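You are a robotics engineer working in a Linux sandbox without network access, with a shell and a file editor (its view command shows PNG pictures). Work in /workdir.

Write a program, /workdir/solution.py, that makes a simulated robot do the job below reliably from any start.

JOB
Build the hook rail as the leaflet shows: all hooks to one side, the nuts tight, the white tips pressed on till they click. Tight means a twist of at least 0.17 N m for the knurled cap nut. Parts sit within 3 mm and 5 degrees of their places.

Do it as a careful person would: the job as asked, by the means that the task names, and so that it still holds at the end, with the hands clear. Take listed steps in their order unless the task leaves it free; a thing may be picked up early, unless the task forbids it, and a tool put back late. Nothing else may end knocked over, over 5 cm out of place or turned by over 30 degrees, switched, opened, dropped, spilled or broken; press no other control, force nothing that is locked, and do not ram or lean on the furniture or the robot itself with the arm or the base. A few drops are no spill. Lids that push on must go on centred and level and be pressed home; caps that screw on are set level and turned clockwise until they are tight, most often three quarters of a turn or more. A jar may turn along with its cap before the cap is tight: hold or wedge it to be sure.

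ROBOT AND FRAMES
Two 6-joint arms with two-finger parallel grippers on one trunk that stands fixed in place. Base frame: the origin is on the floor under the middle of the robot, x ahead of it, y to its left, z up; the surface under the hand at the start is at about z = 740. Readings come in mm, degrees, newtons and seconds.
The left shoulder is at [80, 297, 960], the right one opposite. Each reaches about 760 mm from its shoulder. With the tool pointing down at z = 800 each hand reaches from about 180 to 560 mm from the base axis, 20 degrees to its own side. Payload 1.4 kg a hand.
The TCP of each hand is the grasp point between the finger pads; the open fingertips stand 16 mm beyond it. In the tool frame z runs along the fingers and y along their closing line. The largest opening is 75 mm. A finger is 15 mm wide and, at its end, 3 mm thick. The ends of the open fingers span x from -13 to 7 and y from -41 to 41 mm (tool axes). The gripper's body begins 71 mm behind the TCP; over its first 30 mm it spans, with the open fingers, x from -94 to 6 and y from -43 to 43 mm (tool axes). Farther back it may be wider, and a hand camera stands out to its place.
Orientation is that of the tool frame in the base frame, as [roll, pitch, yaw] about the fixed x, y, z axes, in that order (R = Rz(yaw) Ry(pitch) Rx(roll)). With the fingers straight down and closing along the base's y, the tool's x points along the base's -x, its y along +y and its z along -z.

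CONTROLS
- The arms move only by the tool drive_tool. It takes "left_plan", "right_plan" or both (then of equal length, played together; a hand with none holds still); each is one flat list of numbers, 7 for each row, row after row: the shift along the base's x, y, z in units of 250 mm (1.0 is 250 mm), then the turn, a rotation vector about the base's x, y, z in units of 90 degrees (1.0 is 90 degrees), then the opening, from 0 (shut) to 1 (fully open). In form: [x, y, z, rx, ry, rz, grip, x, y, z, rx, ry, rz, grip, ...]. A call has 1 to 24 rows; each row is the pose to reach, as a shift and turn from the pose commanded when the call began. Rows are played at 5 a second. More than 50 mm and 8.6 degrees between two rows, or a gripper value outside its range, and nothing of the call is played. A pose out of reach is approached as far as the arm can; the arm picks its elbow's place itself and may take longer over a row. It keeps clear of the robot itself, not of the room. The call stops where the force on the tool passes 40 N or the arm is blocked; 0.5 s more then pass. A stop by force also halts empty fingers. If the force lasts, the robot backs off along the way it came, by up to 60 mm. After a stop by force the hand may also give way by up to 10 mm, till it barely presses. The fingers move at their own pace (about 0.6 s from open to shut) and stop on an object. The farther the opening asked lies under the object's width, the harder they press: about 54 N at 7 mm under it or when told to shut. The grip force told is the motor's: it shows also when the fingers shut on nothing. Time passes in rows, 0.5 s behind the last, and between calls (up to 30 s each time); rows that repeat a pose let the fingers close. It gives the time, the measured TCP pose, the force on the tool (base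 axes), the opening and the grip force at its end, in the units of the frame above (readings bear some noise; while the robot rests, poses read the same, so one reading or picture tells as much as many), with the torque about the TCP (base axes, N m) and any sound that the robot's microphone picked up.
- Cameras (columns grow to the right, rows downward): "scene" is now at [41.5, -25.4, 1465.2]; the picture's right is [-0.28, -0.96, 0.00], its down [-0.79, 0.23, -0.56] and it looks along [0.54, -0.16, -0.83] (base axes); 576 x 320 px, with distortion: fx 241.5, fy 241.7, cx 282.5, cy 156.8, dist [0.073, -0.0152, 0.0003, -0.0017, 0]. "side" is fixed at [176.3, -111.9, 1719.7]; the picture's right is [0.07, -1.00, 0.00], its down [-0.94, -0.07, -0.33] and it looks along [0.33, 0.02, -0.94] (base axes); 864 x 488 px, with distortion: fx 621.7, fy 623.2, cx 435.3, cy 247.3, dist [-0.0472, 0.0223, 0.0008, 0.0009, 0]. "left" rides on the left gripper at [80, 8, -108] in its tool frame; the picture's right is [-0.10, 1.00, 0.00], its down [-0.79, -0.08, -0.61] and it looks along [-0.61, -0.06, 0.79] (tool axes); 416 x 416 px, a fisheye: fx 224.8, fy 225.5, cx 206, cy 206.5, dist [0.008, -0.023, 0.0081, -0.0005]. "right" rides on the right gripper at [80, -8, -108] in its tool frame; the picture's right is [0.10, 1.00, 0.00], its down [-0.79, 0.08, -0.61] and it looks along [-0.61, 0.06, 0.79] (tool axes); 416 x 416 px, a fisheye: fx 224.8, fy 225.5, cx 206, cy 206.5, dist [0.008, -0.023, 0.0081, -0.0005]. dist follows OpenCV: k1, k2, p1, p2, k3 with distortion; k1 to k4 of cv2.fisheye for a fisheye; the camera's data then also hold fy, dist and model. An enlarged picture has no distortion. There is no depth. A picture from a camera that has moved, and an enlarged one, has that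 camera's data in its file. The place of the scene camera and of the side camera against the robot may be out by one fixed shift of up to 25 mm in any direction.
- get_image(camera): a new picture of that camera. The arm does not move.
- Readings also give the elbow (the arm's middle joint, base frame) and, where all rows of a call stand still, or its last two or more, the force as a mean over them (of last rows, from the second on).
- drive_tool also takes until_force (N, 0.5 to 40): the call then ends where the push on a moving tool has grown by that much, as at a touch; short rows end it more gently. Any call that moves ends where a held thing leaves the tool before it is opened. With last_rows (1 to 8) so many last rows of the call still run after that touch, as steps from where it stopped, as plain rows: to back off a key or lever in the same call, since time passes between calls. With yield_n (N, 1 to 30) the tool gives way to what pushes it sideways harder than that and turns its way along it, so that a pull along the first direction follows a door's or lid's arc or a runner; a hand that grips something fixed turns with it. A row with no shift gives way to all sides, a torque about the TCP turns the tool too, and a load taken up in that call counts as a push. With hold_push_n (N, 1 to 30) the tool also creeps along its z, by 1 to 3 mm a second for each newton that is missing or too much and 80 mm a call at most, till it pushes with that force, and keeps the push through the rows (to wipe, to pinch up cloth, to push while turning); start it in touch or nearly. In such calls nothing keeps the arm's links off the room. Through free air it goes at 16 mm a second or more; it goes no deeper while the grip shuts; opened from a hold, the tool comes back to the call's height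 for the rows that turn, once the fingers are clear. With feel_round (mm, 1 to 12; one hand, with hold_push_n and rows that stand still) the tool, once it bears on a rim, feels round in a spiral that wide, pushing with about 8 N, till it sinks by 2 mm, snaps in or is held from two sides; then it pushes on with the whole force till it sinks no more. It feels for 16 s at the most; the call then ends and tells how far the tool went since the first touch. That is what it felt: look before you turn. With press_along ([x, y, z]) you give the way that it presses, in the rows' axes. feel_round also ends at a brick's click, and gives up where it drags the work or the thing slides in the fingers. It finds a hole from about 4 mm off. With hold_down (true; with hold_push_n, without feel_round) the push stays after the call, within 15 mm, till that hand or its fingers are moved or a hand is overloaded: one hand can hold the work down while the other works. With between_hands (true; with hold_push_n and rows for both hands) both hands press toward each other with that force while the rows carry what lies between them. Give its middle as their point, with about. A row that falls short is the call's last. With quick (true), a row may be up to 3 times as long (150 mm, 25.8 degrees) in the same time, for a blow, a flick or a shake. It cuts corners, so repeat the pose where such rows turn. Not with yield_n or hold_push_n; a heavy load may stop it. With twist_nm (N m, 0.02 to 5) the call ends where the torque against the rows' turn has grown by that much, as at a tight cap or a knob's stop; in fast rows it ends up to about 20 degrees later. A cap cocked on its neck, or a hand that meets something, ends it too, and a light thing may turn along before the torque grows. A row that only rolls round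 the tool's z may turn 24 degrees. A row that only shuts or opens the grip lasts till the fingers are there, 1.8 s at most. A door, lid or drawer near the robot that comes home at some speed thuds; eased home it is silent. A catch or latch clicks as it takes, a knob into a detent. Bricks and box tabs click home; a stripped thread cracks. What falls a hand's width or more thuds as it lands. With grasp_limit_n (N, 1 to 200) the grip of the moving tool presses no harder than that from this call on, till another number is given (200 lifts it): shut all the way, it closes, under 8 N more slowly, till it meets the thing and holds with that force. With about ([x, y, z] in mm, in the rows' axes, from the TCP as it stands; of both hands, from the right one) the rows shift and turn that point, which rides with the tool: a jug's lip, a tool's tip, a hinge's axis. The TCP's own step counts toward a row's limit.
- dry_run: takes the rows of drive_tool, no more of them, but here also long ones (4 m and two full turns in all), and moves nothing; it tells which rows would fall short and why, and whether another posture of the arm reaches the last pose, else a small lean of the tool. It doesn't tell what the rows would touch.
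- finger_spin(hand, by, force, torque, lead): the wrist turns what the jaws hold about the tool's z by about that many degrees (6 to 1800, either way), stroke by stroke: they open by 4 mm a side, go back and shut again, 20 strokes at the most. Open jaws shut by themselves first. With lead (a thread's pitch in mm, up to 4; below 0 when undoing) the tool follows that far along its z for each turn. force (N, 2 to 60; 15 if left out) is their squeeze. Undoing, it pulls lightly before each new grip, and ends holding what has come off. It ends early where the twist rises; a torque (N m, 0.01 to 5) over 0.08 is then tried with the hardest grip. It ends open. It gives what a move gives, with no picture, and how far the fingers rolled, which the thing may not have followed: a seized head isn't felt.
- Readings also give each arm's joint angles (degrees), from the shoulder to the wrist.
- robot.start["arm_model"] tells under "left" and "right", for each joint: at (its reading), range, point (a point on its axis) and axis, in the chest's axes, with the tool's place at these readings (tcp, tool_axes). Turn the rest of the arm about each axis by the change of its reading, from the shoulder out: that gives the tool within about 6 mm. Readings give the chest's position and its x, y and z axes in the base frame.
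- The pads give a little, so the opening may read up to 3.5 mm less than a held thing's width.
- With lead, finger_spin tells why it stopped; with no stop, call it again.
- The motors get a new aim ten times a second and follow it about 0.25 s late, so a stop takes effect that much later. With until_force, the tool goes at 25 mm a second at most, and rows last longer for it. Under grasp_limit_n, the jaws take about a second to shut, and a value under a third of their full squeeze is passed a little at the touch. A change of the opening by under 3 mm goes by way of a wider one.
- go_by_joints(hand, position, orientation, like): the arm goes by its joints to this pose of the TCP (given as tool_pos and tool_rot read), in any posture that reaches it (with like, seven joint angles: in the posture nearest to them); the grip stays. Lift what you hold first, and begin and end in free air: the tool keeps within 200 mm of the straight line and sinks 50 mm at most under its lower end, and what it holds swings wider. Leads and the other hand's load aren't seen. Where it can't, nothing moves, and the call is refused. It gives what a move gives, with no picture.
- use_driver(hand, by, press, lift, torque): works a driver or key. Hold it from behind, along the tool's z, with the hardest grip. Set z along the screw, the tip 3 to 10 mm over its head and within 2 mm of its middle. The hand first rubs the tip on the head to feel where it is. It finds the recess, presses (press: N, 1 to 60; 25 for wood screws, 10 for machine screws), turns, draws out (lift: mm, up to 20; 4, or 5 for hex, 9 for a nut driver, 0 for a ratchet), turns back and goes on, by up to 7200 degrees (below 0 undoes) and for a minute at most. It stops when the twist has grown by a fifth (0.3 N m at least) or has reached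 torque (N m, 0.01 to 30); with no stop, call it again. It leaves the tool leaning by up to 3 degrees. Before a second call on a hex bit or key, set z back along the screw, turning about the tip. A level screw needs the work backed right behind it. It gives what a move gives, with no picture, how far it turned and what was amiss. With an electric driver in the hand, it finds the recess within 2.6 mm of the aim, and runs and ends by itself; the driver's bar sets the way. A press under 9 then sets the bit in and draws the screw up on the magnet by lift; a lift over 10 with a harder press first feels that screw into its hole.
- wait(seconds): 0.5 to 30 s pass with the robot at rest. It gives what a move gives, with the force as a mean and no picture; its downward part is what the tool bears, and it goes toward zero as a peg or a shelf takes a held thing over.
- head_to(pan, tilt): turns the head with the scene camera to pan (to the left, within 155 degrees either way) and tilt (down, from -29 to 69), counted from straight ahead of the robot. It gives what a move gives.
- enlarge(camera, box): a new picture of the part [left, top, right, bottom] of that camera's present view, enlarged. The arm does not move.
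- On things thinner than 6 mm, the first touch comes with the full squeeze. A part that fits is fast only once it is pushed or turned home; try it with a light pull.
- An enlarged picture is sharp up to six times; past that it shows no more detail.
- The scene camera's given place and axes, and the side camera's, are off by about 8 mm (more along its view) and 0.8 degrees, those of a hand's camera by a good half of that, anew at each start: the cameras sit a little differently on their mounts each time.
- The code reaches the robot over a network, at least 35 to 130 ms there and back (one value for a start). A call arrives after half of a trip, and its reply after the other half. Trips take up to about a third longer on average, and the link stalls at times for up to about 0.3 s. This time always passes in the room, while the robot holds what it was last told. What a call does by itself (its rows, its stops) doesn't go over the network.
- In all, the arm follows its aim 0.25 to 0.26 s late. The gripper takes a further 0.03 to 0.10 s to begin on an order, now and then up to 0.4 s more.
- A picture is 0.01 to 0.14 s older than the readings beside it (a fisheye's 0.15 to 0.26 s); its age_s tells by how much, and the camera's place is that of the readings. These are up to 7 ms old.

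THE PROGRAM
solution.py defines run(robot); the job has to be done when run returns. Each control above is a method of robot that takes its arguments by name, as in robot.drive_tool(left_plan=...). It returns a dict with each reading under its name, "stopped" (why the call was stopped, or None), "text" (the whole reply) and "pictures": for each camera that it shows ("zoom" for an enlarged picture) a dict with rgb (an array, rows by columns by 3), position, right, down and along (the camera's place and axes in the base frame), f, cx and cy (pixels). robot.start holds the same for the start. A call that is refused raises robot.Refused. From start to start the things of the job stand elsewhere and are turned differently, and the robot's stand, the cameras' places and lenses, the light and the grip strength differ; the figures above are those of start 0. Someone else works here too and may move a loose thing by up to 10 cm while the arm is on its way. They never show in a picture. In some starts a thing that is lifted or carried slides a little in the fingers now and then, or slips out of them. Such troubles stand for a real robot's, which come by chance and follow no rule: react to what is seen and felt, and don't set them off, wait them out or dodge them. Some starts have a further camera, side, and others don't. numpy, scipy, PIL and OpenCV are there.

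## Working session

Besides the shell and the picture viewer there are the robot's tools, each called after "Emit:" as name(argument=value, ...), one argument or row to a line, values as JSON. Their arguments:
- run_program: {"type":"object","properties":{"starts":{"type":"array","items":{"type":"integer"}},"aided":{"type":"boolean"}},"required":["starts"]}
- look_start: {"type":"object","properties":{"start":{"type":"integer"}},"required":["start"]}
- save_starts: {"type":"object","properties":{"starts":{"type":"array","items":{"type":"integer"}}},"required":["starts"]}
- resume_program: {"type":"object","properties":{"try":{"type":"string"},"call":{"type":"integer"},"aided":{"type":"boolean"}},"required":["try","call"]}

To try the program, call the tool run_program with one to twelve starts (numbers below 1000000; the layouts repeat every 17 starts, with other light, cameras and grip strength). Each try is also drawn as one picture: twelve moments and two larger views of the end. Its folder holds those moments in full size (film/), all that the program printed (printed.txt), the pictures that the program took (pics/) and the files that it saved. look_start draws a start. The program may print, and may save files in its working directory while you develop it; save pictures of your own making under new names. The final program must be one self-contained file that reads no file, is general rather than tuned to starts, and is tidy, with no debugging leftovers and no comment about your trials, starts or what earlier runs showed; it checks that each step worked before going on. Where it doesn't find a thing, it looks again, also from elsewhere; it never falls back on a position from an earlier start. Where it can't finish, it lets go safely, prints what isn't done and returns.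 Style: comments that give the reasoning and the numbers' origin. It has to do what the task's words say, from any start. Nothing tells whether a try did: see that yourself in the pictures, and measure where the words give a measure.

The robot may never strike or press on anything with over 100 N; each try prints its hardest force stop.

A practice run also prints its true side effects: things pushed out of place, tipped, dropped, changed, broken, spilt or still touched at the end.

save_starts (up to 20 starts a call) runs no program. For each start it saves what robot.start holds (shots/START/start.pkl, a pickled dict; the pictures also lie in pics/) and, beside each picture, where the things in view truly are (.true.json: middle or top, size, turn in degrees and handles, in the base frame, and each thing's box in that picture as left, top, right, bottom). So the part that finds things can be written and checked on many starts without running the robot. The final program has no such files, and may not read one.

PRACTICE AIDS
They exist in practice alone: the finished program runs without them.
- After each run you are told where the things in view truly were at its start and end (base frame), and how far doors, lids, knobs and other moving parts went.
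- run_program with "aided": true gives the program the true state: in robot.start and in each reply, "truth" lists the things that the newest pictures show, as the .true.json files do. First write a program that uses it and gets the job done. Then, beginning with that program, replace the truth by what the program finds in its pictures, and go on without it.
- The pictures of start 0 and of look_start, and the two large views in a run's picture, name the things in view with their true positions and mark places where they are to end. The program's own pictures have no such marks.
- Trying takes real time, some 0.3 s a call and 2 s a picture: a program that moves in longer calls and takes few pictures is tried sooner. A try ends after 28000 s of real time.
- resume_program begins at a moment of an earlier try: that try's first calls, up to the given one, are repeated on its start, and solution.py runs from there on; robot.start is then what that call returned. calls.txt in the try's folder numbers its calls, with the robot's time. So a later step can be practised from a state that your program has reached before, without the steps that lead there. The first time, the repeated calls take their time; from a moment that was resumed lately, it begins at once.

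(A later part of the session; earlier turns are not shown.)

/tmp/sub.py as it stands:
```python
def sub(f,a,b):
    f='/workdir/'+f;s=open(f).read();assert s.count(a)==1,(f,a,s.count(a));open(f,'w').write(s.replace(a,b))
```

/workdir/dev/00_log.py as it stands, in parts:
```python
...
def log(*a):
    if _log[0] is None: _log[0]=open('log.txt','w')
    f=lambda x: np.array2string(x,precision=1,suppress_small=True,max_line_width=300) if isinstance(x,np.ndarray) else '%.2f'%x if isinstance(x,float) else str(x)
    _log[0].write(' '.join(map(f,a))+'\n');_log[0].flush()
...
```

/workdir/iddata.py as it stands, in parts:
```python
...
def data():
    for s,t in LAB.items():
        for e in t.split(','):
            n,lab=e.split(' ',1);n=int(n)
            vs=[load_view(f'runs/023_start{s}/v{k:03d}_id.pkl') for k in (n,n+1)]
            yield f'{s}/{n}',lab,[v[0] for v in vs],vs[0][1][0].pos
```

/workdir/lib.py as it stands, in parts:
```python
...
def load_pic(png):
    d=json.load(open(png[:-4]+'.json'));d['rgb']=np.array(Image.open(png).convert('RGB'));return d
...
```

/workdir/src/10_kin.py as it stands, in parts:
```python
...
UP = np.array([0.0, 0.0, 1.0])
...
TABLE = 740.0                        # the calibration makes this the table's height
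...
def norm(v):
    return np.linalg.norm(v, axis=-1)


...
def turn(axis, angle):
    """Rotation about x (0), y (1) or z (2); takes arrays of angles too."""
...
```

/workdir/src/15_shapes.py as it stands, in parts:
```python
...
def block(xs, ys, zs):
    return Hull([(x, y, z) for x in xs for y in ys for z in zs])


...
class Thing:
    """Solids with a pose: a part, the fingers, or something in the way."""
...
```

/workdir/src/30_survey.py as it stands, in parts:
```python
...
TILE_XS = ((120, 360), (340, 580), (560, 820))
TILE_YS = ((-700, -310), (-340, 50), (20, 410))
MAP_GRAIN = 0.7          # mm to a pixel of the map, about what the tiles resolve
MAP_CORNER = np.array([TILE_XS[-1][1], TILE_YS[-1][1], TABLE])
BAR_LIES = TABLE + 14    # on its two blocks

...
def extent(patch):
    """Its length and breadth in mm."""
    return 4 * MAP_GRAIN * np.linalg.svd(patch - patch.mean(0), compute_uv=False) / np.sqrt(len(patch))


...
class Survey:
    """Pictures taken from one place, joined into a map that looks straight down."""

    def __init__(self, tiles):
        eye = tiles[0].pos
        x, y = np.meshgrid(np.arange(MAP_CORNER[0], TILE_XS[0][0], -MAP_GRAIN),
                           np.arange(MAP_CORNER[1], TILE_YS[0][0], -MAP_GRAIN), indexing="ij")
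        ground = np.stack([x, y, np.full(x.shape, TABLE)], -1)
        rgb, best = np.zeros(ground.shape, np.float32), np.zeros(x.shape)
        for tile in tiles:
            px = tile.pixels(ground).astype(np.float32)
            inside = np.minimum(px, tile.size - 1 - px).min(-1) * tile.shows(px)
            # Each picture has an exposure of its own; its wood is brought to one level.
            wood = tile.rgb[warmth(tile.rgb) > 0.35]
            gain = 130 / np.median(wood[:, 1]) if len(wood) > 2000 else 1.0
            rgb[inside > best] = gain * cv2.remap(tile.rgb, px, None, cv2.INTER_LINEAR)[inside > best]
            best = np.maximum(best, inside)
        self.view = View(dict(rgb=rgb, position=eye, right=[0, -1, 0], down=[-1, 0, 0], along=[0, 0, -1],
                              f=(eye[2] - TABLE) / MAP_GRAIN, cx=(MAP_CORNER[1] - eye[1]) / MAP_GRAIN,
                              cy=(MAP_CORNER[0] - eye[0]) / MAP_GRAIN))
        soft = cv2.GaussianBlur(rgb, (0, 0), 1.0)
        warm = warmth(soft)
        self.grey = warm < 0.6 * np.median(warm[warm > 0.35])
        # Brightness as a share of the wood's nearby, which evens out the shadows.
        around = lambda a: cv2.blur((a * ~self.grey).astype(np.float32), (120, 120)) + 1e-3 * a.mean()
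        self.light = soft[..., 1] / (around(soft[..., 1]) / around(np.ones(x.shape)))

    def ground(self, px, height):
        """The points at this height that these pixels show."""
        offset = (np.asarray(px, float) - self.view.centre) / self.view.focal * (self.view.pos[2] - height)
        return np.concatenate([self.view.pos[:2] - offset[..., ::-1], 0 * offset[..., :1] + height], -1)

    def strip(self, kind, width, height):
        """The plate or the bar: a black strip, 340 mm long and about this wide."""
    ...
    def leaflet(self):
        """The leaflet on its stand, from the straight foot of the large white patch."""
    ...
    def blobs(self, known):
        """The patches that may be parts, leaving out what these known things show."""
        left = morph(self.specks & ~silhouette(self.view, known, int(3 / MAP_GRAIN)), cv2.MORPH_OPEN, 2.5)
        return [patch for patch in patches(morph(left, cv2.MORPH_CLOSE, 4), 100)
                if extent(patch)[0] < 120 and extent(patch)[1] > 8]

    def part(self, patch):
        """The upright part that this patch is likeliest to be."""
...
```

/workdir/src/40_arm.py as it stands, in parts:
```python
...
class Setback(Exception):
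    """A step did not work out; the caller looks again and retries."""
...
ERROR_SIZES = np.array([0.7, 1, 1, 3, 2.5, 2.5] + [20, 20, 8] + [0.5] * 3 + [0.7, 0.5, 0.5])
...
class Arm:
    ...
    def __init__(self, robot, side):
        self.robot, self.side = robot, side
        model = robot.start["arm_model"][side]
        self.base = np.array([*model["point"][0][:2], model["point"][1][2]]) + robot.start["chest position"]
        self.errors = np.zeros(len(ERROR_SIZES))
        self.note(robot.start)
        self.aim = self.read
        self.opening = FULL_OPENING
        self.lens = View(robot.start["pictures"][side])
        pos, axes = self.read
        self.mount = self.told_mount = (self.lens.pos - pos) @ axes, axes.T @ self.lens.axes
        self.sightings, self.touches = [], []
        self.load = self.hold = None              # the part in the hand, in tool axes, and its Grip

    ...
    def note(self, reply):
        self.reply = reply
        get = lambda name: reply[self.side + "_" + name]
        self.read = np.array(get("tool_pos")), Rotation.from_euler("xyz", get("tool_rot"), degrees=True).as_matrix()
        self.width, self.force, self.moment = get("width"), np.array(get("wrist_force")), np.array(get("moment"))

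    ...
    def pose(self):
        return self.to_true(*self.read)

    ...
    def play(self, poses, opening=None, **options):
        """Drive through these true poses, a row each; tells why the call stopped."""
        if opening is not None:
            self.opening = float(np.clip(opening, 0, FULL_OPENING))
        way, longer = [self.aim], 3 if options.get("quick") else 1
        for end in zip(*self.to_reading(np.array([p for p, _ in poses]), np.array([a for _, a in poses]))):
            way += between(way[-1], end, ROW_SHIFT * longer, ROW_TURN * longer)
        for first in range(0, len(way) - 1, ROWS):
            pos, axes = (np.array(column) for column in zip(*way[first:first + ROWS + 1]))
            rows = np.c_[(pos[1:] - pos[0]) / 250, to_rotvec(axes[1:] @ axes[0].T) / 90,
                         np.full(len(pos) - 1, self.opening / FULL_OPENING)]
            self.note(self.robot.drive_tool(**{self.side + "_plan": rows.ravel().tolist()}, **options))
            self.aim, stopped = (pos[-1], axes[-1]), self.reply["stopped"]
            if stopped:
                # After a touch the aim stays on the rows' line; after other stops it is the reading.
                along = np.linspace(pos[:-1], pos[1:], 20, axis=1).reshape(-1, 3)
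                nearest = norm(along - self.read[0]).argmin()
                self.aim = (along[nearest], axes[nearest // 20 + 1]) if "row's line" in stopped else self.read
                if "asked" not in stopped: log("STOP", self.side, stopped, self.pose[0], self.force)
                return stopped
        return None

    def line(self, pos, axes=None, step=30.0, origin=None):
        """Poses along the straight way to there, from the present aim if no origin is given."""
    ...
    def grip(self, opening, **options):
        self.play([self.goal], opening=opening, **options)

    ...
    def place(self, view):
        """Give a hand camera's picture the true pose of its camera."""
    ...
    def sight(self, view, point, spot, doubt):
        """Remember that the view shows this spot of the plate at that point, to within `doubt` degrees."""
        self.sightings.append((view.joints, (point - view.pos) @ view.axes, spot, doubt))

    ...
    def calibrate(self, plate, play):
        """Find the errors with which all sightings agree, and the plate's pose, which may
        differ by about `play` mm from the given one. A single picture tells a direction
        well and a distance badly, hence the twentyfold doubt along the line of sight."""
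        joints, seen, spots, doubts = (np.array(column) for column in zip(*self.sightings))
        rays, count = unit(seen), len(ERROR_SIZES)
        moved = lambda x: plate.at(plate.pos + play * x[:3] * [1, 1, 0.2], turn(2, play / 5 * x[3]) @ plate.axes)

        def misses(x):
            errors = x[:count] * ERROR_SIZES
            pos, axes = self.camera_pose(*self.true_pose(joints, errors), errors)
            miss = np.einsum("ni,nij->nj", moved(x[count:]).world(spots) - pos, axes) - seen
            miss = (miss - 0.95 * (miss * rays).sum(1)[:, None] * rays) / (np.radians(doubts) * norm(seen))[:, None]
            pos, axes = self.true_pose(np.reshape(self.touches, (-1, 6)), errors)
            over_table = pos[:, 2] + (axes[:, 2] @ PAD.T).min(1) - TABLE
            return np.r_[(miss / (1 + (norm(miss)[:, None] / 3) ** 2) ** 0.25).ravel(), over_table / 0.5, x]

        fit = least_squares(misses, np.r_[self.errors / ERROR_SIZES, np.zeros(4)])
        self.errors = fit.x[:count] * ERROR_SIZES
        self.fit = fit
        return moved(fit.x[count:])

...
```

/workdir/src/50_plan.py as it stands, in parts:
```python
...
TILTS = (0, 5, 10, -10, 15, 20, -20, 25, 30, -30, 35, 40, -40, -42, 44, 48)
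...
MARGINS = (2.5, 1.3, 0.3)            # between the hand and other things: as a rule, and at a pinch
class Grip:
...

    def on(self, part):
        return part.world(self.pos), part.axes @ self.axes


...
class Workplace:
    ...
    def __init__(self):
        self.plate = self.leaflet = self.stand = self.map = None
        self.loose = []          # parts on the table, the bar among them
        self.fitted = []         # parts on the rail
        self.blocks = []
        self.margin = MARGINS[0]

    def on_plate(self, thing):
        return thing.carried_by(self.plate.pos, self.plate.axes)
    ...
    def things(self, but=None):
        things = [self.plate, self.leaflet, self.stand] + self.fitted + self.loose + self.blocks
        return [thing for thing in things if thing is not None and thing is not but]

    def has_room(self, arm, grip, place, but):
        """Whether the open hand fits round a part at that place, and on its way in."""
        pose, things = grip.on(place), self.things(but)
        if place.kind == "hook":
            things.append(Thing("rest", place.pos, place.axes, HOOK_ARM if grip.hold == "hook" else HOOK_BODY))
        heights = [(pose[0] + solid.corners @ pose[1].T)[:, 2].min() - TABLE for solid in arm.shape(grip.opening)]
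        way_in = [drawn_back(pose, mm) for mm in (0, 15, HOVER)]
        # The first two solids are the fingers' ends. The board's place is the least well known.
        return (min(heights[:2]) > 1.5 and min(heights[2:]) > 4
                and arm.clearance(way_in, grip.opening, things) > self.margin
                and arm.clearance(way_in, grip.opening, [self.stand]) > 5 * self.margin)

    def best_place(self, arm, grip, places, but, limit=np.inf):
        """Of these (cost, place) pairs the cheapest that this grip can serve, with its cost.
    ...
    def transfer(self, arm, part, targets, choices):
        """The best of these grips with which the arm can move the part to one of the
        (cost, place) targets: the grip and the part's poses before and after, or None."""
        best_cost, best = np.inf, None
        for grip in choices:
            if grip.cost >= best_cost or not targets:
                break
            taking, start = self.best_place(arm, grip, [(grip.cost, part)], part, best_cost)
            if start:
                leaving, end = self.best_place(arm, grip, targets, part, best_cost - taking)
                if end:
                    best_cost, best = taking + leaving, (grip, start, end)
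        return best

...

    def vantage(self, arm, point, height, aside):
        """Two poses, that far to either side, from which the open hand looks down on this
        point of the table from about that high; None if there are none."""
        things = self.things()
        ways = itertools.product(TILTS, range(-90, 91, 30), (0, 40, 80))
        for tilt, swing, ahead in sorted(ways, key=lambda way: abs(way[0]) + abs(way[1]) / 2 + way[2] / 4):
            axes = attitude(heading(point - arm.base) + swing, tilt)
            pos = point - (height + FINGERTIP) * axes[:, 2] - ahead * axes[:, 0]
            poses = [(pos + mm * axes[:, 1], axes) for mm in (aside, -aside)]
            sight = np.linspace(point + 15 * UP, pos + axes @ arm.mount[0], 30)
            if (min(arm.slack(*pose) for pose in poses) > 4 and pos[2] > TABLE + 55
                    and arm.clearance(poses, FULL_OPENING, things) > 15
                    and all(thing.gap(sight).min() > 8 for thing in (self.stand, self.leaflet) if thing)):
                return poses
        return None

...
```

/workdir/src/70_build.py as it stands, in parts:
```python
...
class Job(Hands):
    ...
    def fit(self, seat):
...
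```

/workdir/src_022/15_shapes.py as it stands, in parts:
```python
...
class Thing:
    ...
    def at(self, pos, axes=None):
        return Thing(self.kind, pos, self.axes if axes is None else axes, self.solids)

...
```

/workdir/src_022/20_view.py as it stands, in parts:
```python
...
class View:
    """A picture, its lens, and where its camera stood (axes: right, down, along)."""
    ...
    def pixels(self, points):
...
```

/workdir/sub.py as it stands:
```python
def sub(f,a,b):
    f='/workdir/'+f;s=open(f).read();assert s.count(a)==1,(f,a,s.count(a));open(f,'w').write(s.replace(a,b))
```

View /workdir/pics/m.png

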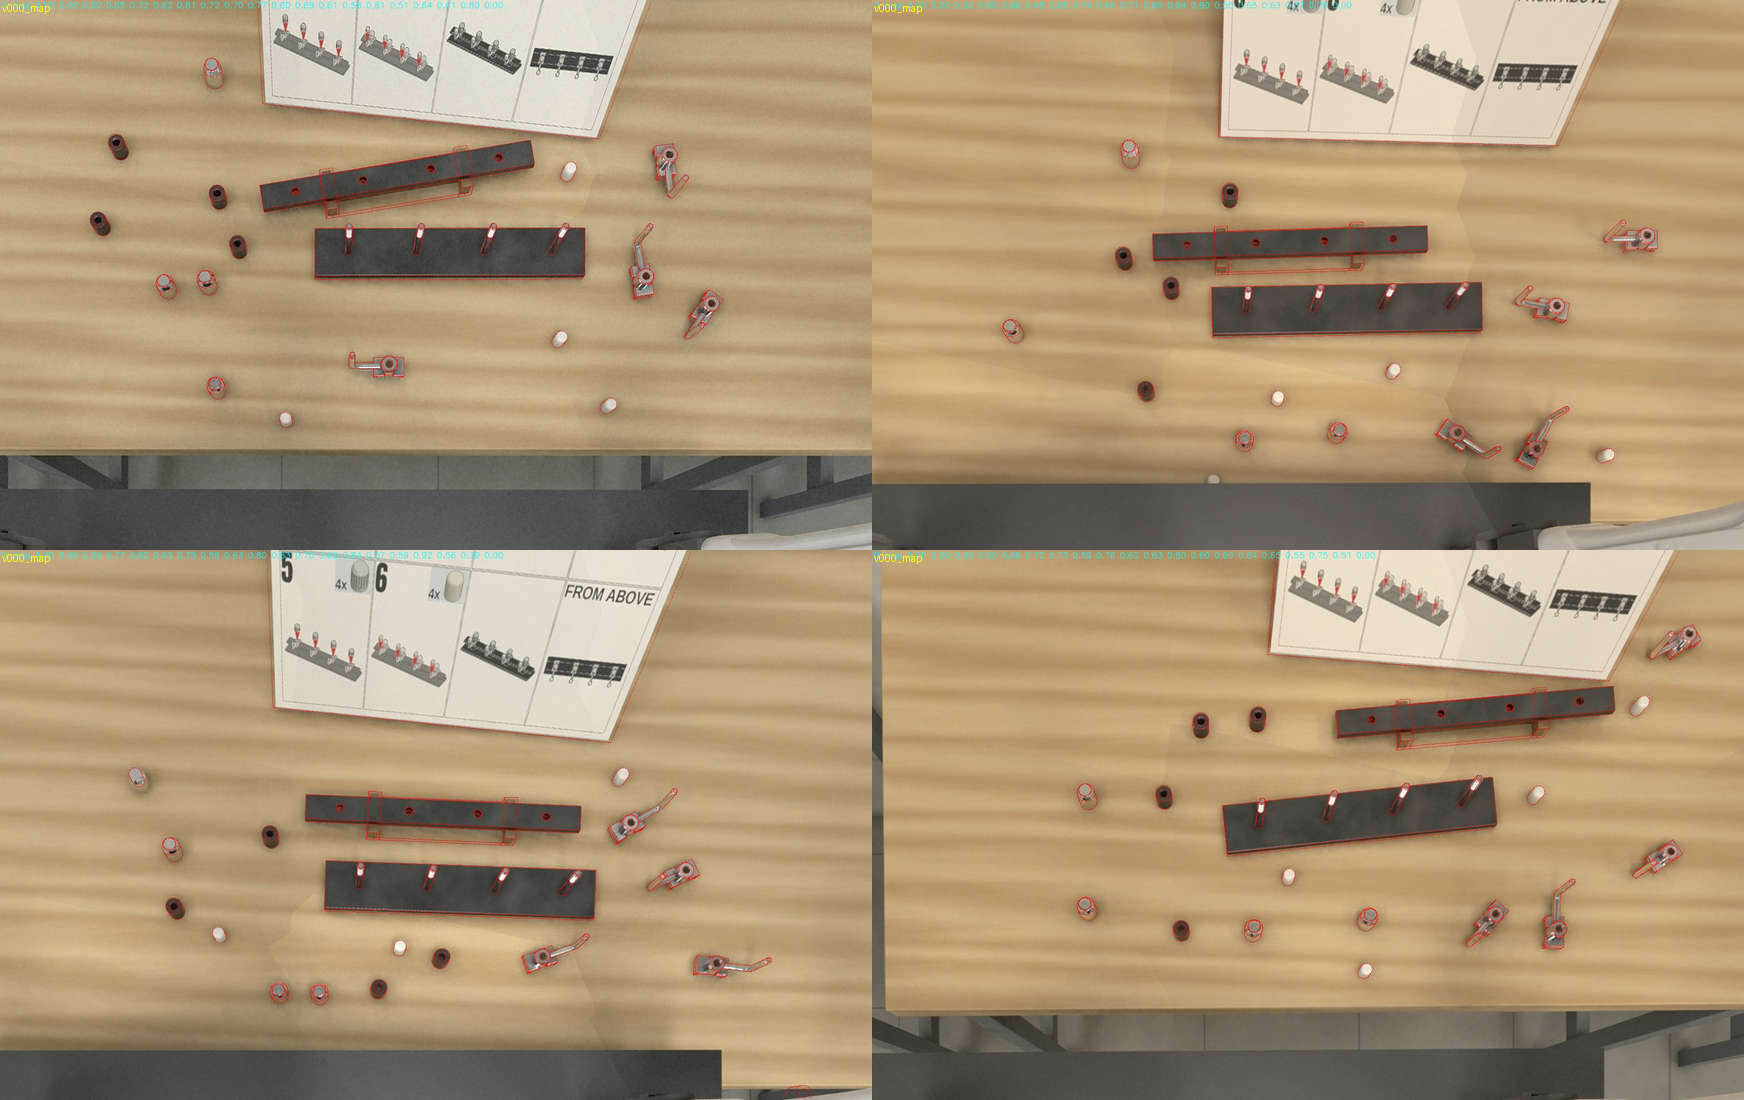

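```bash
cd /workdir && cat > /tmp/ed.py <<'EOF'
from sub import sub
f='src/30_survey.py'
sub(f,'''MAP_CORNER = np.array([TILE_XS[-1][1], TILE_YS[-1][1], TABLE])
''','')
sub(f,'''    """Pictures taken from one place, joined into a map that looks straight down."""

    def __init__(self, tiles):
        eye = tiles[0].pos
        x, y = np.meshgrid(np.arange(MAP_CORNER[0], TILE_XS[0][0], -MAP_GRAIN),
                           np.arange(MAP_CORNER[1], TILE_YS[0][0], -MAP_GRAIN), indexing="ij")
''','''    """Pictures taken from one place, joined into a map that looks straight down
    on the table between two corners."""

    def __init__(self, tiles, low=(TILE_XS[0][0], TILE_YS[0][0]), high=(TILE_XS[-1][1], TILE_YS[-1][1])):
        eye = tiles[0].pos
        x, y = np.meshgrid(np.arange(high[0], low[0], -MAP_GRAIN), np.arange(high[1], low[1], -MAP_GRAIN), indexing="ij")
''')
sub(f,'''cx=(MAP_CORNER[1] - eye[1]) / MAP_GRAIN,
                              cy=(MAP_CORNER[0] - eye[0]) / MAP_GRAIN))''','''cx=(high[1] - eye[1]) / MAP_GRAIN,
                              cy=(high[0] - eye[0]) / MAP_GRAIN))''')
EOF
python3 /tmp/ed.py; diff <(sed -n '/def parts/,/def /p' src_022/30_survey.py) /dev/null; ls runs/022_start17/pics | head -20; ls runs/007_start0 2>/dev/null| head; ls runs | head -30; grep -h "^survey" runs/022_start*/log.txt | cut -c1-400
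```

```text
1,23d0
<     def parts(self, known):
<         """The small parts on the table, leaving out what these known things show."""
<         # The parts are under 26 mm wide; plate, bar, leaflet and the room are wider.
<         wide = morph(morph(morph(self.grey, cv2.MORPH_CLOSE, 2), cv2.MORPH_OPEN, 27), cv2.MORPH_DILATE, 3)
<         small = morph(self.grey & ~wide, cv2.MORPH_OPEN, 3)
<         found = []
<         for patch in patches(morph(small, cv2.MORPH_CLOSE, 4), 110):
<             middle, area = patch.mean(0), len(patch) * MAP_GRAIN ** 2
<             length, breadth = 4 * MAP_GRAIN * np.linalg.svd(patch - middle, compute_uv=False) / np.sqrt(len(patch))
<             ray = np.array([self.ground(middle, TABLE + height) for height in range(0, 80, 4)])
<             if breadth < 8 or length > 110 or any(thing.gap(ray).min() < 8 for thing in known):
<                 continue
<             # What stands out from the wood is a part's top: black on a spacer, about as
<             # bright as the wood on a chrome nut, and half as bright again on a tip.
<             light = np.percentile(self.light[patch[:, 1], patch[:, 0]], 75)
<             kinds = (["hook"] if length > 42 and area > 550 else ["spacer"] if light < 0.55
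<                      else ["tip"] if light > 1.45 else ["nut"] if light < 1.1 else ["nut", "tip"])
<             fits = [self.part(kind, middle) for kind in kinds]
<             found.append(max(fits, key=lambda fit: fit.match + (light - 1.3) * (fit.kind == "tip")))
<             found[-1].light = light
<         return found
< 
<     def part(self, kind, middle):
000_left.json
000_left.png
000_right.json
000_right.png
000_scene.json
000_scene.png
000_side.json
000_side.png
005_scene.json
005_scene.png
006_zoom.json
006_zoom.png
007_zoom.json
007_zoom.png
008_zoom.json
008_zoom.png
009_zoom.json
009_zoom.png
010_zoom.json
010_zoom.png
calls.txt
data.pkl
film
film.png
pics
printed.txt
solution.py
002_start0
003_start0
004_start0
004_start1
004_start10
004_start3
005_start0
005_start3
006_start0
006_start3
007_start0
007_start1
007_start10
007_start11
007_start13
007_start14
007_start16
007_start2
007_start4
007_start5
007_start6
007_start7
008_start0
008_start14
008_start7
009_start0
009_start1
009_start3
010_start1
011_start0
survey 7.80 bar 583 -93, hook 611 -433, hook 459 -404, hook 425 -486, hook 350 -84, nut 717 136, nut 455 144, nut 450 196, nut 322 132, spacer 626 257, spacer 563 131, spacer 529 279, spacer 500 105, tip 597 -311, tip 385 -300, tip 301 -361, tip 283 46, [ 494.5 -160.5  740. ]
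survey 436.90 bar 583 -93, hook 611 -433, hook 459 -404, hook 425 -485, hook 350 -84, nut 717 137, nut 455 144, nut 450 196, nut 324 132, tip 597 -311, tip 385 -300, tip 301 -361, tip 283 46, [ 493.9 -161.3  738.7]
survey 436.90 bar 583 -93, hook 611 -433, hook 459 -404, hook 425 -485, hook 350 -84, nut 717 136, nut 455 144, nut 449 195, nut 324 132, tip 597 -311, tip 385 -300, tip 301 -361, tip 283 46, [ 493.9 -161.3  738.7]
survey 436.90 bar 583 -93, hook 611 -433, hook 459 -404, hook 425 -485, hook 350 -84, nut 717 136, nut 455 144, nut 450 196, nut 324 132, tip 597 -311, tip 385 -300, tip 301 -361, tip 283 46, [ 493.9 -161.3  738.7]
survey 436.90 bar 583 -93, hook 611 -433, hook 459 -404, hook 425 -485, hook 350 -84, nut 717 137, nut 455 144, nut 450 196, nut 324 132, tip 597 -311, tip 385 -300, tip 301 -361, tip 283 46, [ 493.9 -161.3  738.7]
survey 436.90 bar 583 -93, hook 610 -433, hook 459 -404, hook 425 -485, hook 350 -84, nut 717 136, nut 455 144, nut 449 196, nut 322 132, tip 597 -311, tip 385 -300, tip 301 -361, tip 283 46, [ 493.9 -161.3  738.7]
survey 9.20 bar 499 -119, hook 510 -565, hook 422 -452, hook 244 -427, hook 264 -329, nut 616 80, nut 394 228, nut 266 -180, nut 256 -63, spacer 565 -45, spacer 486 88, spacer 448 29, spacer 318 60, tip 344 -251, tip 310 -105, tip 238 -519, [ 423.2 -192.6  740. ]
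survey 1189.90  [ 424.  -193.9  738.4]
survey 1189.90  [ 424.  -193.9  738.4]
survey 1189.90  [ 426.1 -193.9  738.4]
survey 1189.90  [ 424.  -193.9  738.4]
survey 1189.90  [ 426.1 -195.3  738.4]
survey 8.10 bar 569 -112, hook 604 -441, hook 477 -370, hook 341 -449, hook 278 -244, nut 671 76, nut 379 -30, nut 350 -189, nut 285 22, spacer 628 260, spacer 445 223, spacer 426 172, spacer 405 119, tip 404 -123, tip 370 -85, tip 285 -193, tip 267 -284, [ 475.7 -143.4  740. ]
survey 589.80 hook 609 -442, nut 671 76, nut 379 -29, nut 350 -189, nut 283 22, tip 404 -123, tip 370 -85, tip 285 -193, tip 267 -284, [ 475.7 -143.4  738.2]
survey 622.50 hook 613 -442, nut 671 76, nut 379 -29, nut 350 -189, nut 283 22, tip 404 -123, tip 370 -85, tip 285 -193, tip 267 -284, [ 475.7 -143.3  738.2]
survey 655.70 hook 616 -443, nut 671 76, nut 379 -30, nut 350 -189, nut 283 22, tip 404 -123, tip 370 -85, tip 285 -193, tip 267 -284, [ 475.7 -143.3  738.2]
survey 689.20 hook 619 -451, nut 671 76, nut 379 -30, nut 350 -189, nut 283 22, tip 404 -123, tip 370 -85, tip 285 -193, tip 267 -284, [ 475.7 -143.3  738.2]
survey 722.80 hook 626 -448, nut 671 76, nut 380 -30, nut 350 -189, nut 283 22, tip 404 -123, tip 370 -85, tip 285 -193, tip 267 -284, [ 475.7 -143.3  738.2]
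survey 9.20 bar 557 -90, hook 623 -346, hook 609 -481, hook 395 -564, hook 298 -340, nut 689 101, nut 584 145, nut 444 115, nut 335 71, spacer 626 39, spacer 410 178, spacer 374 132, spacer 369 -31, tip 621 -136, tip 365 -93, tip 332 128, tip 264 8, [ 464.9 -140.1  740. ]
survey 122.70 bar 557 -90, hook 623 -346, hook 609 -481, hook 395 -564, hook 298 -339, nut 689 101, nut 584 145, nut 529 228, nut 444 115, nut 335 71, spacer 626 39, spacer 410 178, spacer 374 132, tip 621 -136, tip 365 -93, tip 332 128, tip 264 8, [ 464.9 -139.9  739.2]
survey 291.20 bar 557 -90, hook 623 -346, hook 609 -481, hook 395 -564, hook 298 -340, nut 689 101, nut 584 145, nut 529 228, nut 444 115, nut 256 35, spacer 344 -17, tip 621 -136, tip 365 -93, tip 332 128, tip 264 8, [ 464.9 -139.9  739.2]
survey 348.70 bar 557 -90, hook 623 -346, hook 609 -481, hook 395 -564, hook 298 -340, nut 689 101, nut 584 145, nut 529 229, nut 444 115, nut 254 35, tip 621 -136, tip 365 -93, tip 332 128, tip 264 8, [ 464.1 -140.6  739.2]
survey 348.70 bar 557 -90, hook 623 -346, hook 609 -481, hook 395 -564, hook 298 -339, nut 689 101, nut 584 145, nut 529 228, nut 444 115, nut 254 35, tip 622 -136, tip 365 -93, tip 332 128, tip 264 8, [ 464.1 -140.6  739.2]
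survey 348.70 bar 557 -90, hook 623 -346, hook 609 -481, hook 395 -564, hook 298 -339, nut 689 101, nut 584 145, nut 530 229, nut 444 115, nut 254 35, tip 621 -136, tip 365 -93, tip 332 128, tip 264 8, [ 464.1 -140.7  739.2]
survey 348.70 bar 557 -90, hook 623 -346, hook 609 -481, hook 395 -564, hook 298 -339, nut 689 101, nut 584 145, nut 529 228, nut 444 115, nut 254 35, tip 622 -136, tip 365 -93, tip 332 128, tip 264 8, [ 464.1 -140.7  739.2]
survey 348.70 bar 557 -90, hook 623 -346, hook 609 -481, hook 395 -564, hook 298 -339, nut 689 101, nut 584 145, nut 529 228, nut 444 115, nut 254 35, tip 621 -136, tip 365 -93, tip 332 128, tip 264 8, [ 464.1 -140.6  739.2]
survey 9.70 bar 537 -148, hook 613 -388, hook 549 396, hook 357 -531, hook 325 -336, hook 349 -284, nut 527 132, nut 502 84, nut 460 25, nut 333 71, spacer 399 -47, spacer 355 -33, spacer 350 -139, spacer 260 -270, tip 609 -53, tip 410 83, tip 382 -207, tip 331 -427, [ 455.4 -296.3  740. ]
survey 8.10 bar 590 -177, hook 689 -518, hook 468 -462, hook 419 -536, hook 346 -254, nut 457 170, nut 358 -10, nut 312 -85, nut 299 178, spacer 480 77, spacer 405 -73, spacer 365 82, spacer 297 42, tip 647 116, tip 585 53, tip 527 -544, tip 390 -399, [ 479.4 -177.4  740. ]
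survey 506.80 hook 705 -524, nut 457 170, nut 358 -10, nut 314 -85, nut 299 178, tip 647 116, tip 585 53, tip 527 -544, tip 390 -399, [ 481.2 -177.5  739.4]
survey 542.00 hook 713 -529, nut 457 170, nut 358 -10, nut 314 -85, nut 299 178, tip 647 116, tip 585 53, tip 527 -544, tip 390 -399, [ 481.2 -177.6  739.4]
survey 577.70 hook 714 -528, nut 457 170, nut 358 -10, nut 314 -85, nut 299 178, tip 647 116, tip 585 53, tip 527 -544, tip 390 -399, [ 481.2 -177.6  739.4]
survey 613.10 hook 722 -528, nut 457 170, nut 358 -10, nut 314 -85, nut 299 178, tip 647 116, tip 585 53, tip 527 -544, tip 390 -399, [ 481.2 -177.6  739.4]
survey 649.10 hook 727 -532, nut 457 170, nut 358 -10, nut 314 -85, nut 300 178, tip 647 116, tip 584 53, tip 527 -544, tip 390 -399, [ 481.2 -177.6  739.4]
survey 10.60 bar 486 -132, hook 554 -294, hook 451 -434, hook 290 -377, hook 258 -502, nut 544 104, nut 347 67, nut 291 -192, nut 245 -73, spacer 556 -132, spacer 463 124, spacer 346 188, spacer 242 -122, tip 544 -229, tip 406 94, tip 265 -419, tip 223 0, [ 383.7 -158.8  740. ]
survey 353.10 hook 554 -294, hook 450 -434, hook 262 -415, hook 258 -502, nut 347 67, nut 291 -192, nut 245 -73, tip 544 -229, tip 544 104, tip 406 94, tip 223 -0, [ 383.7 -158.5  739.9]
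survey 374.10 hook 554 -294, hook 451 -434, hook 264 -415, hook 258 -502, nut 353 67, nut 291 -192, nut 245 -73, tip 544 -229, tip 544 104, tip 406 94, tip 223 -0, [ 383.6 -158.6  739.9]
survey 400.20 hook 554 -294, hook 451 -434, hook 262 -416, hook 258 -502, nut 348 66, nut 291 -192, nut 245 -73, tip 544 -229, tip 544 104, tip 406 94, tip 223 -0, [ 383.5 -158.6  739.9]
survey 421.40 hook 554 -294, hook 450 -434, hook 262 -416, hook 258 -502, nut 353 67, nut 291 -192, nut 245 -73, tip 544 -229, tip 544 104, tip 406 94, tip 223 -0, [ 383.5 -158.6  739.9]
survey 442.60 hook 554 -294, hook 450 -434, hook 264 -415, hook 258 -502, nut 347 67, nut 291 -192, nut 245 -73, tip 544 -229, tip 544 104, tip 406 94, tip 223 -1, [ 383.5 -158.6  739.9]
survey 8.20 bar 549 -124, hook 600 -401, hook 534 -467, hook 418 -432, hook 328 -354, nut 501 149, nut 414 204, nut 397 118, nut 333 -164, spacer 451 148, spacer 408 60, spacer 321 -85, spacer 282 91, tip 374 212, tip 307 -256, tip 293 -128, tip 279 -169, [ 435.4 -176.8  740. ]
survey 1167.20 tip 422 260, [ 434.8 -175.8  739.2]
survey 7.60 bar 548 -72, hook 566 -359, hook 423 -321, hook 393 -445, hook 307 -221, nut 563 310, nut 495 316, nut 288 -132, nut 222 -47, spacer 607 90, spacer 586 151, spacer 478 196, spacer 226 169, tip 380 -366, tip 373 196, tip 309 -81, tip 275 131, [434.3 -71.7 740. ]
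survey 8.10 bar 583 -109, hook 537 -509, hook 493 -372, hook 397 -484, hook 327 -314, nut 697 166, nut 514 96, nut 419 96, nut 335 -190, spacer 587 149, spacer 431 6, spacer 310 -85, spacer 304 34, tip 403 -161, tip 394 -24, tip 361 -262, tip 278 -249, [ 504.6 -156.7  740. ]
survey 8.20 bar 474 -150, hook 464 -385, hook 405 -454, hook 297 -275, hook 288 -492, nut 433 188, nut 253 54, nut 251 3, spacer 450 65, spacer 360 185, spacer 297 -150, spacer 258 -71, spacer 126 -599, tip 527 234, tip 526 -377, tip 327 130, tip 311 -98, [ 384.4 -174.2  740. ]
survey 174.50 bar 474 -150, hook 464 -385, hook 404 -454, hook 297 -275, hook 288 -492, nut 433 188, nut 253 53, nut 251 3, spacer 450 65, spacer 360 185, tip 527 234, tip 526 -377, tip 327 130, tip 311 -98, [ 384.4 -173.7  738.8]
survey 327.60 hook 464 -385, hook 404 -454, hook 288 -492, hook 275 -229, nut 520 231, nut 433 189, nut 253 54, nut 251 3, tip 526 -377, tip 327 130, tip 311 -98, [ 384.4 -173.6  738.8]
survey 1240.90  [ 384.1 -174.1  738.8]
survey 1240.90  [ 384.  -175.7  738.8]
survey 1240.90  [ 384.  -174.   738.8]
survey 1240.90  [ 384.  -174.   738.8]
survey 1240.90  [ 384.  -175.1  738.8]
survey 8.40 bar 599 -348, hook 699 -616, hook 427 -593, hook 331 -455, hook 349 -376, nut 500 134, nut 359 134, nut 346 -218, nut 331 -74, spacer 598 -80, spacer 590 -9, spacer 500 38, spacer 331 16, tip 616 -562, tip 504 -431, tip 400 -119, tip 282 -215, [ 477.7 -208.2  740. ]
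survey 259.40 bar 599 -348, hook 699 -616, hook 427 -593, hook 331 -455, hook 349 -376, nut 500 134, nut 359 134, nut 345 -218, nut 331 -74, tip 616 -562, tip 504 -431, tip 400 -119, tip 282 -215, [ 478.5 -207.9  738.7]
survey 259.40 bar 599 -348, hook 699 -616, hook 427 -593, hook 331 -455, hook 349 -376, nut 500 134, nut 359 134, nut 346 -218, nut 331 -74, tip 616 -562, tip 504 -431, tip 400 -119, tip 282 -215, [ 476.9 -207.5  738.7]
survey 259.40 bar 599 -348, hook 699 -617, hook 427 -593, hook 331 -455, hook 349 -376, nut 500 134, nut 359 134, nut 345 -218, nut 331 -74, tip 616 -562, tip 504 -431, tip 400 -119, tip 282 -215, [ 477.3 -207.5  738.7]
survey 259.40 bar 599 -348, hook 699 -616, hook 427 -593, hook 331 -455, hook 349 -376, nut 500 134, nut 359 134, nut 345 -218, nut 331 -74, tip 616 -562, tip 504 -431, tip 400 -119, tip 282 -215, [ 477.7 -207.6  738.7]
survey 259.40 bar 599 -348, hook 699 -617, hook 427 -593, hook 331 -455, hook 349 -376, nut 500 134, nut 359 135, nut 345 -218, nut 331 -74, tip 616 -562, tip 504 -431, tip 400 -119, tip 282 -215, [ 478.5 -207.9  738.7]
```

```bash
cd /workdir && cat > tmap.py <<'EOF'
from lib import *
from multiprocessing import Pool
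import time
def tiles_of(d):
    if '007' in d: return [View(t) for t in pickle.load(open(d+'/data.pkl','rb'))['tiles']]
    return [View(load_pic(f)) for f in sorted(glob.glob(d+'/pics/*_zoom.png'))[:9]]
def go(d):
    t0=time.time();tiles=tiles_of(d)
    e=Survey(tiles).strip('plate',62,TABLE).pos[2]-TABLE
    for t in tiles: t.pos=t.pos-UP*e
    S=Survey(tiles);level=lambda thing,height: thing.at(S.ground(S.view.pixels(thing.pos),height))
    plate=level(S.strip('plate',62,TABLE),TABLE);bar=level(S.strip('bar',33,BAR_LIES),BAR_LIES)
    rest=[block((-26,26),(y-8,y+8),(-14,0)) for y in (-85,85)]+[block((-9,9),(-85,85),(-14,-9))]
    known=[plate,bar,S.leaflet(),Thing('rest',bar.pos,bar.axes,rest)]
    B=S.blobs(known);P=[S.part(p) for p in B]
    import collections
    c=collections.Counter(p.kind for p in P)
    odd=[(p.kind,p.pos[:2].round().tolist(),round(p.match,2),len(b)//2,extent(b).round().tolist()) for p,b in zip(P,B) if p.match<.5 or c[p.kind]>4 and (p.pos[0]<200 or p.pos[1]>350)]
    return d[5:],dict(sorted(c.items())),odd,round(time.time()-t0)
if __name__=='__main__':
    for r in Pool(2).imap(go,sorted(glob.glob('runs/007_*')+glob.glob('runs/022_*'))): print(*r)
EOF
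python3 tmap.py
```

```text
007_start0 {'hook': 4, 'nut': 4, 'spacer': 4, 'tip': 4} [] 13
007_start1 {'hook': 4, 'nut': 4, 'spacer': 4, 'tip': 4} [] 13
007_start10 {'hook': 4, 'nut': 3, 'spacer': 4, 'tip': 4} [] 14
007_start11 {'hook': 4, 'nut': 4, 'spacer': 4, 'tip': 4} [] 14
007_start13 {'hook': 4, 'nut': 4, 'spacer': 4, 'tip': 4} [] 14
007_start14 {'hook': 4, 'nut': 4, 'spacer': 4, 'tip': 4} [] 14
007_start16 {'hook': 4, 'nut': 4, 'spacer': 4, 'tip': 4} [] 13
007_start2 {'hook': 4, 'nut': 4, 'spacer': 4, 'tip': 4} [] 13
007_start4 {'hook': 4, 'nut': 4, 'spacer': 4, 'tip': 4} [] 12
007_start5 {'hook': 4, 'nut': 4, 'spacer': 4, 'tip': 4} [] 12
007_start6 {'hook': 4, 'nut': 3, 'spacer': 4, 'tip': 5} [] 13
007_start7 {'hook': 4, 'nut': 4, 'spacer': 4, 'tip': 4} [] 13
022_start17 {'hook': 4, 'nut': 4, 'spacer': 4, 'tip': 4} [] 13
022_start18 {'hook': 4, 'nut': 4, 'spacer': 4, 'tip': 3} [] 13
022_start19 {'hook': 4, 'nut': 3, 'spacer': 4, 'tip': 5} [('tip', [285.0, -193.0], np.float64(0.49), 264, [21.0, 16.0])] 13
022_start20 {'hook': 4, 'nut': 4, 'spacer': 4, 'tip': 4} [] 13
022_start21 {'hook': 5, 'nut': 4, 'spacer': 4, 'tip': 4} [('hook', [556.0, 413.0], np.float64(0.38), 662, [58.0, 15.0])] 15
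022_start22 {'hook': 4, 'nut': 4, 'spacer': 4, 'tip': 4} [('nut', [302.0, 179.0], np.float64(0.44), 323, [22.0, 19.0])] 13
022_start23 {'hook': 4, 'nut': 3, 'spacer': 4, 'tip': 5} [] 11
022_start24 {'hook': 4, 'nut': 4, 'spacer': 4, 'tip': 4} [] 11
022_start25 {'hook': 4, 'nut': 4, 'spacer': 4, 'tip': 4} [('tip', [309.0, -81.0], np.float64(0.47), 250, [20.0, 16.0])] 13
022_start26 {'hook': 4, 'nut': 4, 'spacer': 4, 'tip': 4} [] 13
022_start27 {'hook': 4, 'nut': 3, 'spacer': 6, 'tip': 4} [('spacer', [126.0, -551.0], np.float64(0.44), 104, [14.0, 12.0]), ('spacer', [126.0, -599.0], np.float64(0.37), 269, [24.0, 15.0])] 12
022_start28 {'hook': 4, 'nut': 4, 'spacer': 4, 'tip': 4} [] 12
```

```bash
cd /workdir && cat > /tmp/ed.py <<'EOF'
from sub import sub
f='src/50_plan.py'
sub(f,'''        self.loose = []          # parts on the table, the bar among them
''','''        self.loose = []          # parts on the table, the bar among them
        self.doubtful = []       # guesses at things on the table that need a close look
''')
sub(f,'''        self.margin = MARGINS[0]
''','''        self.margin = MARGINS[0]
        self.let_down_by = []    # grips that have failed
''')
sub(f,'self.fitted + self.loose + self.blocks','self.fitted + self.loose + self.doubtful + self.blocks')
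sub(f,'''        if place.kind == "hook":
            things.append(Thing("rest", place.pos, place.axes, HOOK_ARM if grip.hold == "hook" else HOOK_BODY))
''','''        if place.sort == "hook":             # the rest of it is in the way too; a fallen one's rod lies low
            rest = HOOK_BODY if grip.hold == "prong" else HOOK_ARM if grip.hold == "hook" else place.solids[:2]
            things.append(Thing("rest", place.pos, place.axes, rest))
''')
sub(f,'''            taking, start = self.best_place(arm, grip, [(grip.cost, part)], part, best_cost)
''','''            cost = grip.cost + 25 * sum(grip.like(other) for other in self.let_down_by)
            taking, start = self.best_place(arm, grip, [(cost, part)], part, best_cost)
''')
sub(f,'''    def on(self, part):
''','''    def like(self, other):
        return (self.hold, self.turned) == (other.hold, other.turned) and abs(self.tilt - other.tilt) < 8

    def on(self, part):
''')
sub(f,'''    def vantage(self, arm, point, height, aside):
        """Two poses, that far to either side, from which the open hand looks down on this
        point of the table from about that high; None if there are none."""
        things = self.things()
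        ways = itertools.product(TILTS, range(-90, 91, 30), (0, 40, 80))
        for tilt, swing, ahead in sorted(ways, key=lambda way: abs(way[0]) + abs(way[1]) / 2 + way[2] / 4):
''','''    def vantage(self, arm, point, height, aside, side=0):
        """Two poses, that far to either side, from which the open hand looks down on this point
        of the table from about that high, if it can `side` degrees round it; None if there are none."""
        things = self.things()
        ways = itertools.product(TILTS, range(-90, 91, 30), (0, 40, 80))
        for tilt, swing, ahead in sorted(ways, key=lambda way: abs(way[0]) + abs(way[1] - side) / 2 + way[2] / 4):
''')
f='src/40_arm.py'
sub(f,'''        self.errors = np.zeros(len(ERROR_SIZES))
        self.note(robot.start)
''','''        self.errors = np.zeros(len(ERROR_SIZES))
        self.clicked = False
        self.note(robot.start)
''')
sub(f,'''        self.reply = reply
''','''        self.reply = reply
        self.clicked |= "heard: snap" in reply["text"] or "heard: click" in reply["text"]
''')
sub(f,'''                if "asked" not in stopped: log("STOP", self.side, stopped, self.pose[0], self.force)
''','''                if "asked" not in stopped: log("STOP", self.side, stopped, self.pose[0], self.force)
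                if self.load and (self.width < 3 or "left the tool" in stopped):
                    kind, self.load = self.load.sort, None
                    raise Setback("a %s has slipped out of the hand" % kind)
''')
sub(f,'''        """Find the errors with which all sightings agree, and the plate's pose, which may
        differ by about `play` mm from the given one. A single picture tells a direction
        well and a distance badly, hence the twentyfold doubt along the line of sight."""''','''        """Find the errors with which all sightings agree, and the plate's pose, which may differ
        from the given one by about `play` mm and 0.7 times as many degrees. A single picture tells
        a direction well and a distance badly, hence the twentyfold doubt along the line of sight."""''')
sub(f,'''plate.at(plate.pos + play * x[:3] * [1, 1, 0.2], turn(2, play / 5 * x[3]) @ plate.axes)''','''plate.at(plate.pos + play * x[:3] * [1, 1, 0.7], turn(2, 0.7 * play * x[3]) @ plate.axes)''')
sub(f,'''        self.fit = fit
''','''        self.misfits = norm(fit.fun[:seen.size].reshape(-1, 3))
''')
sub(f,'''        self.sightings, self.touches = [], []
''','''        self.sightings, self.touches, self.misfits = [], [], []
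''')
EOF
python3 /tmp/ed.py; grep -rh "heard" runs/022_start21/calls.txt | head -5; grep -rh -o "heard[^\"]\{0,60\}" runs/02*/log.txt runs/018*/*.txt | sort | uniq -c | head; head -c 1500 runs/022_start21/calls.txt; grep -h STOP runs/02[23]*/log.txt | cut -c1-200 | head -30
```

```text
      1 heard: snap'] [('plate', [408.0, -200.0, 768.0], -90.0, 0), ('k t
1 5.4 s drive_tool
2 6.2 s drive_tool
3 9.7 s drive_tool
4 11.1 s head_to
5 11.1 s get_image
6 11.2 s enlarge
7 11.3 s enlarge
8 11.3 s enlarge
9 11.4 s enlarge
10 11.4 s enlarge
11 11.5 s enlarge
12 11.6 s enlarge
13 11.7 s enlarge
14 11.7 s enlarge
15 26.2 s drive_tool
16 26.2 s enlarge
17 26.5 s enlarge
18 26.5 s enlarge
19 28.4 s drive_tool
20 31.4 s drive_tool
21 31.4 s get_image
22 31.7 s enlarge
23 32.0 s enlarge
24 32.4 s enlarge
25 34.8 s drive_tool
26 37.8 s drive_tool
27 37.8 s enlarge
28 38.2 s enlarge
29 38.5 s enlarge
30 42.4 s drive_tool
31 45.4 s drive_tool
32 45.4 s enlarge
33 50.6 s drive_tool
34 53.5 s drive_tool
35 53.6 s enlarge
36 54.0 s enlarge
37 54.3 s enlarge
38 58.2 s drive_tool
39 61.2 s drive_tool
40 61.2 s enlarge
41 61.6 s enlarge
42 62.0 s enlarge
43 64.4 s drive_tool
44 67.3 s drive_tool
45 67.4 s enlarge
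46 67.7 s enlarge
47 70.7 s drive_tool
48 73.7 s drive_tool
49 73.8 s enlarge
50 74.0 s enlarge
51 74.4 s enlarge
52 74.8 s enlarge
53 79.6 s drive_tool
54 81.2 s drive_tool
55 82.0 s drive_tool
56 86.0 s drive_tool
57 87.7 s drive_tool
58 88.4 s drive_tool
59 93.6 s drive_tool
60 95.2 s drive_tool
61 96.0 s drive_tool
62 101.0 s drive_tool
63 104.0 s drive_tool
64 104.0 s enlarge
65 105.1 s drive_tool
66 108.1 s drive_tool
67 108.1 s enlarge
68 110.2 s drive_tool
69 111.2 s drive_tool
70 112.9 s drive_tool
71 113.0 s enlarge
72 116.7 s drive_tool
73 119.6 s drive_tool
74 119.7 s enlarge
75 119.8 s enlarge
76 120.8 s drive_tool
77 122.3 s driSTOP right stopped in row 2 (right hand): the held thing left the tool; the commanded pose is now the measured one [462.9 -10.2 833.1] [0.1 0.8 0.5]
STOP right stopped in row 9 (right hand): the held thing left the tool; the commanded pose is now the measured one [398.4 -70.3 854.6] [ 2.   1.1 -0.6]
STOP right stopped in row 1 (right hand): the held thing left the tool; the commanded pose is now the measured one [ 288.6 -374.7  809.6] [-0.1 -1.   0.7]
```

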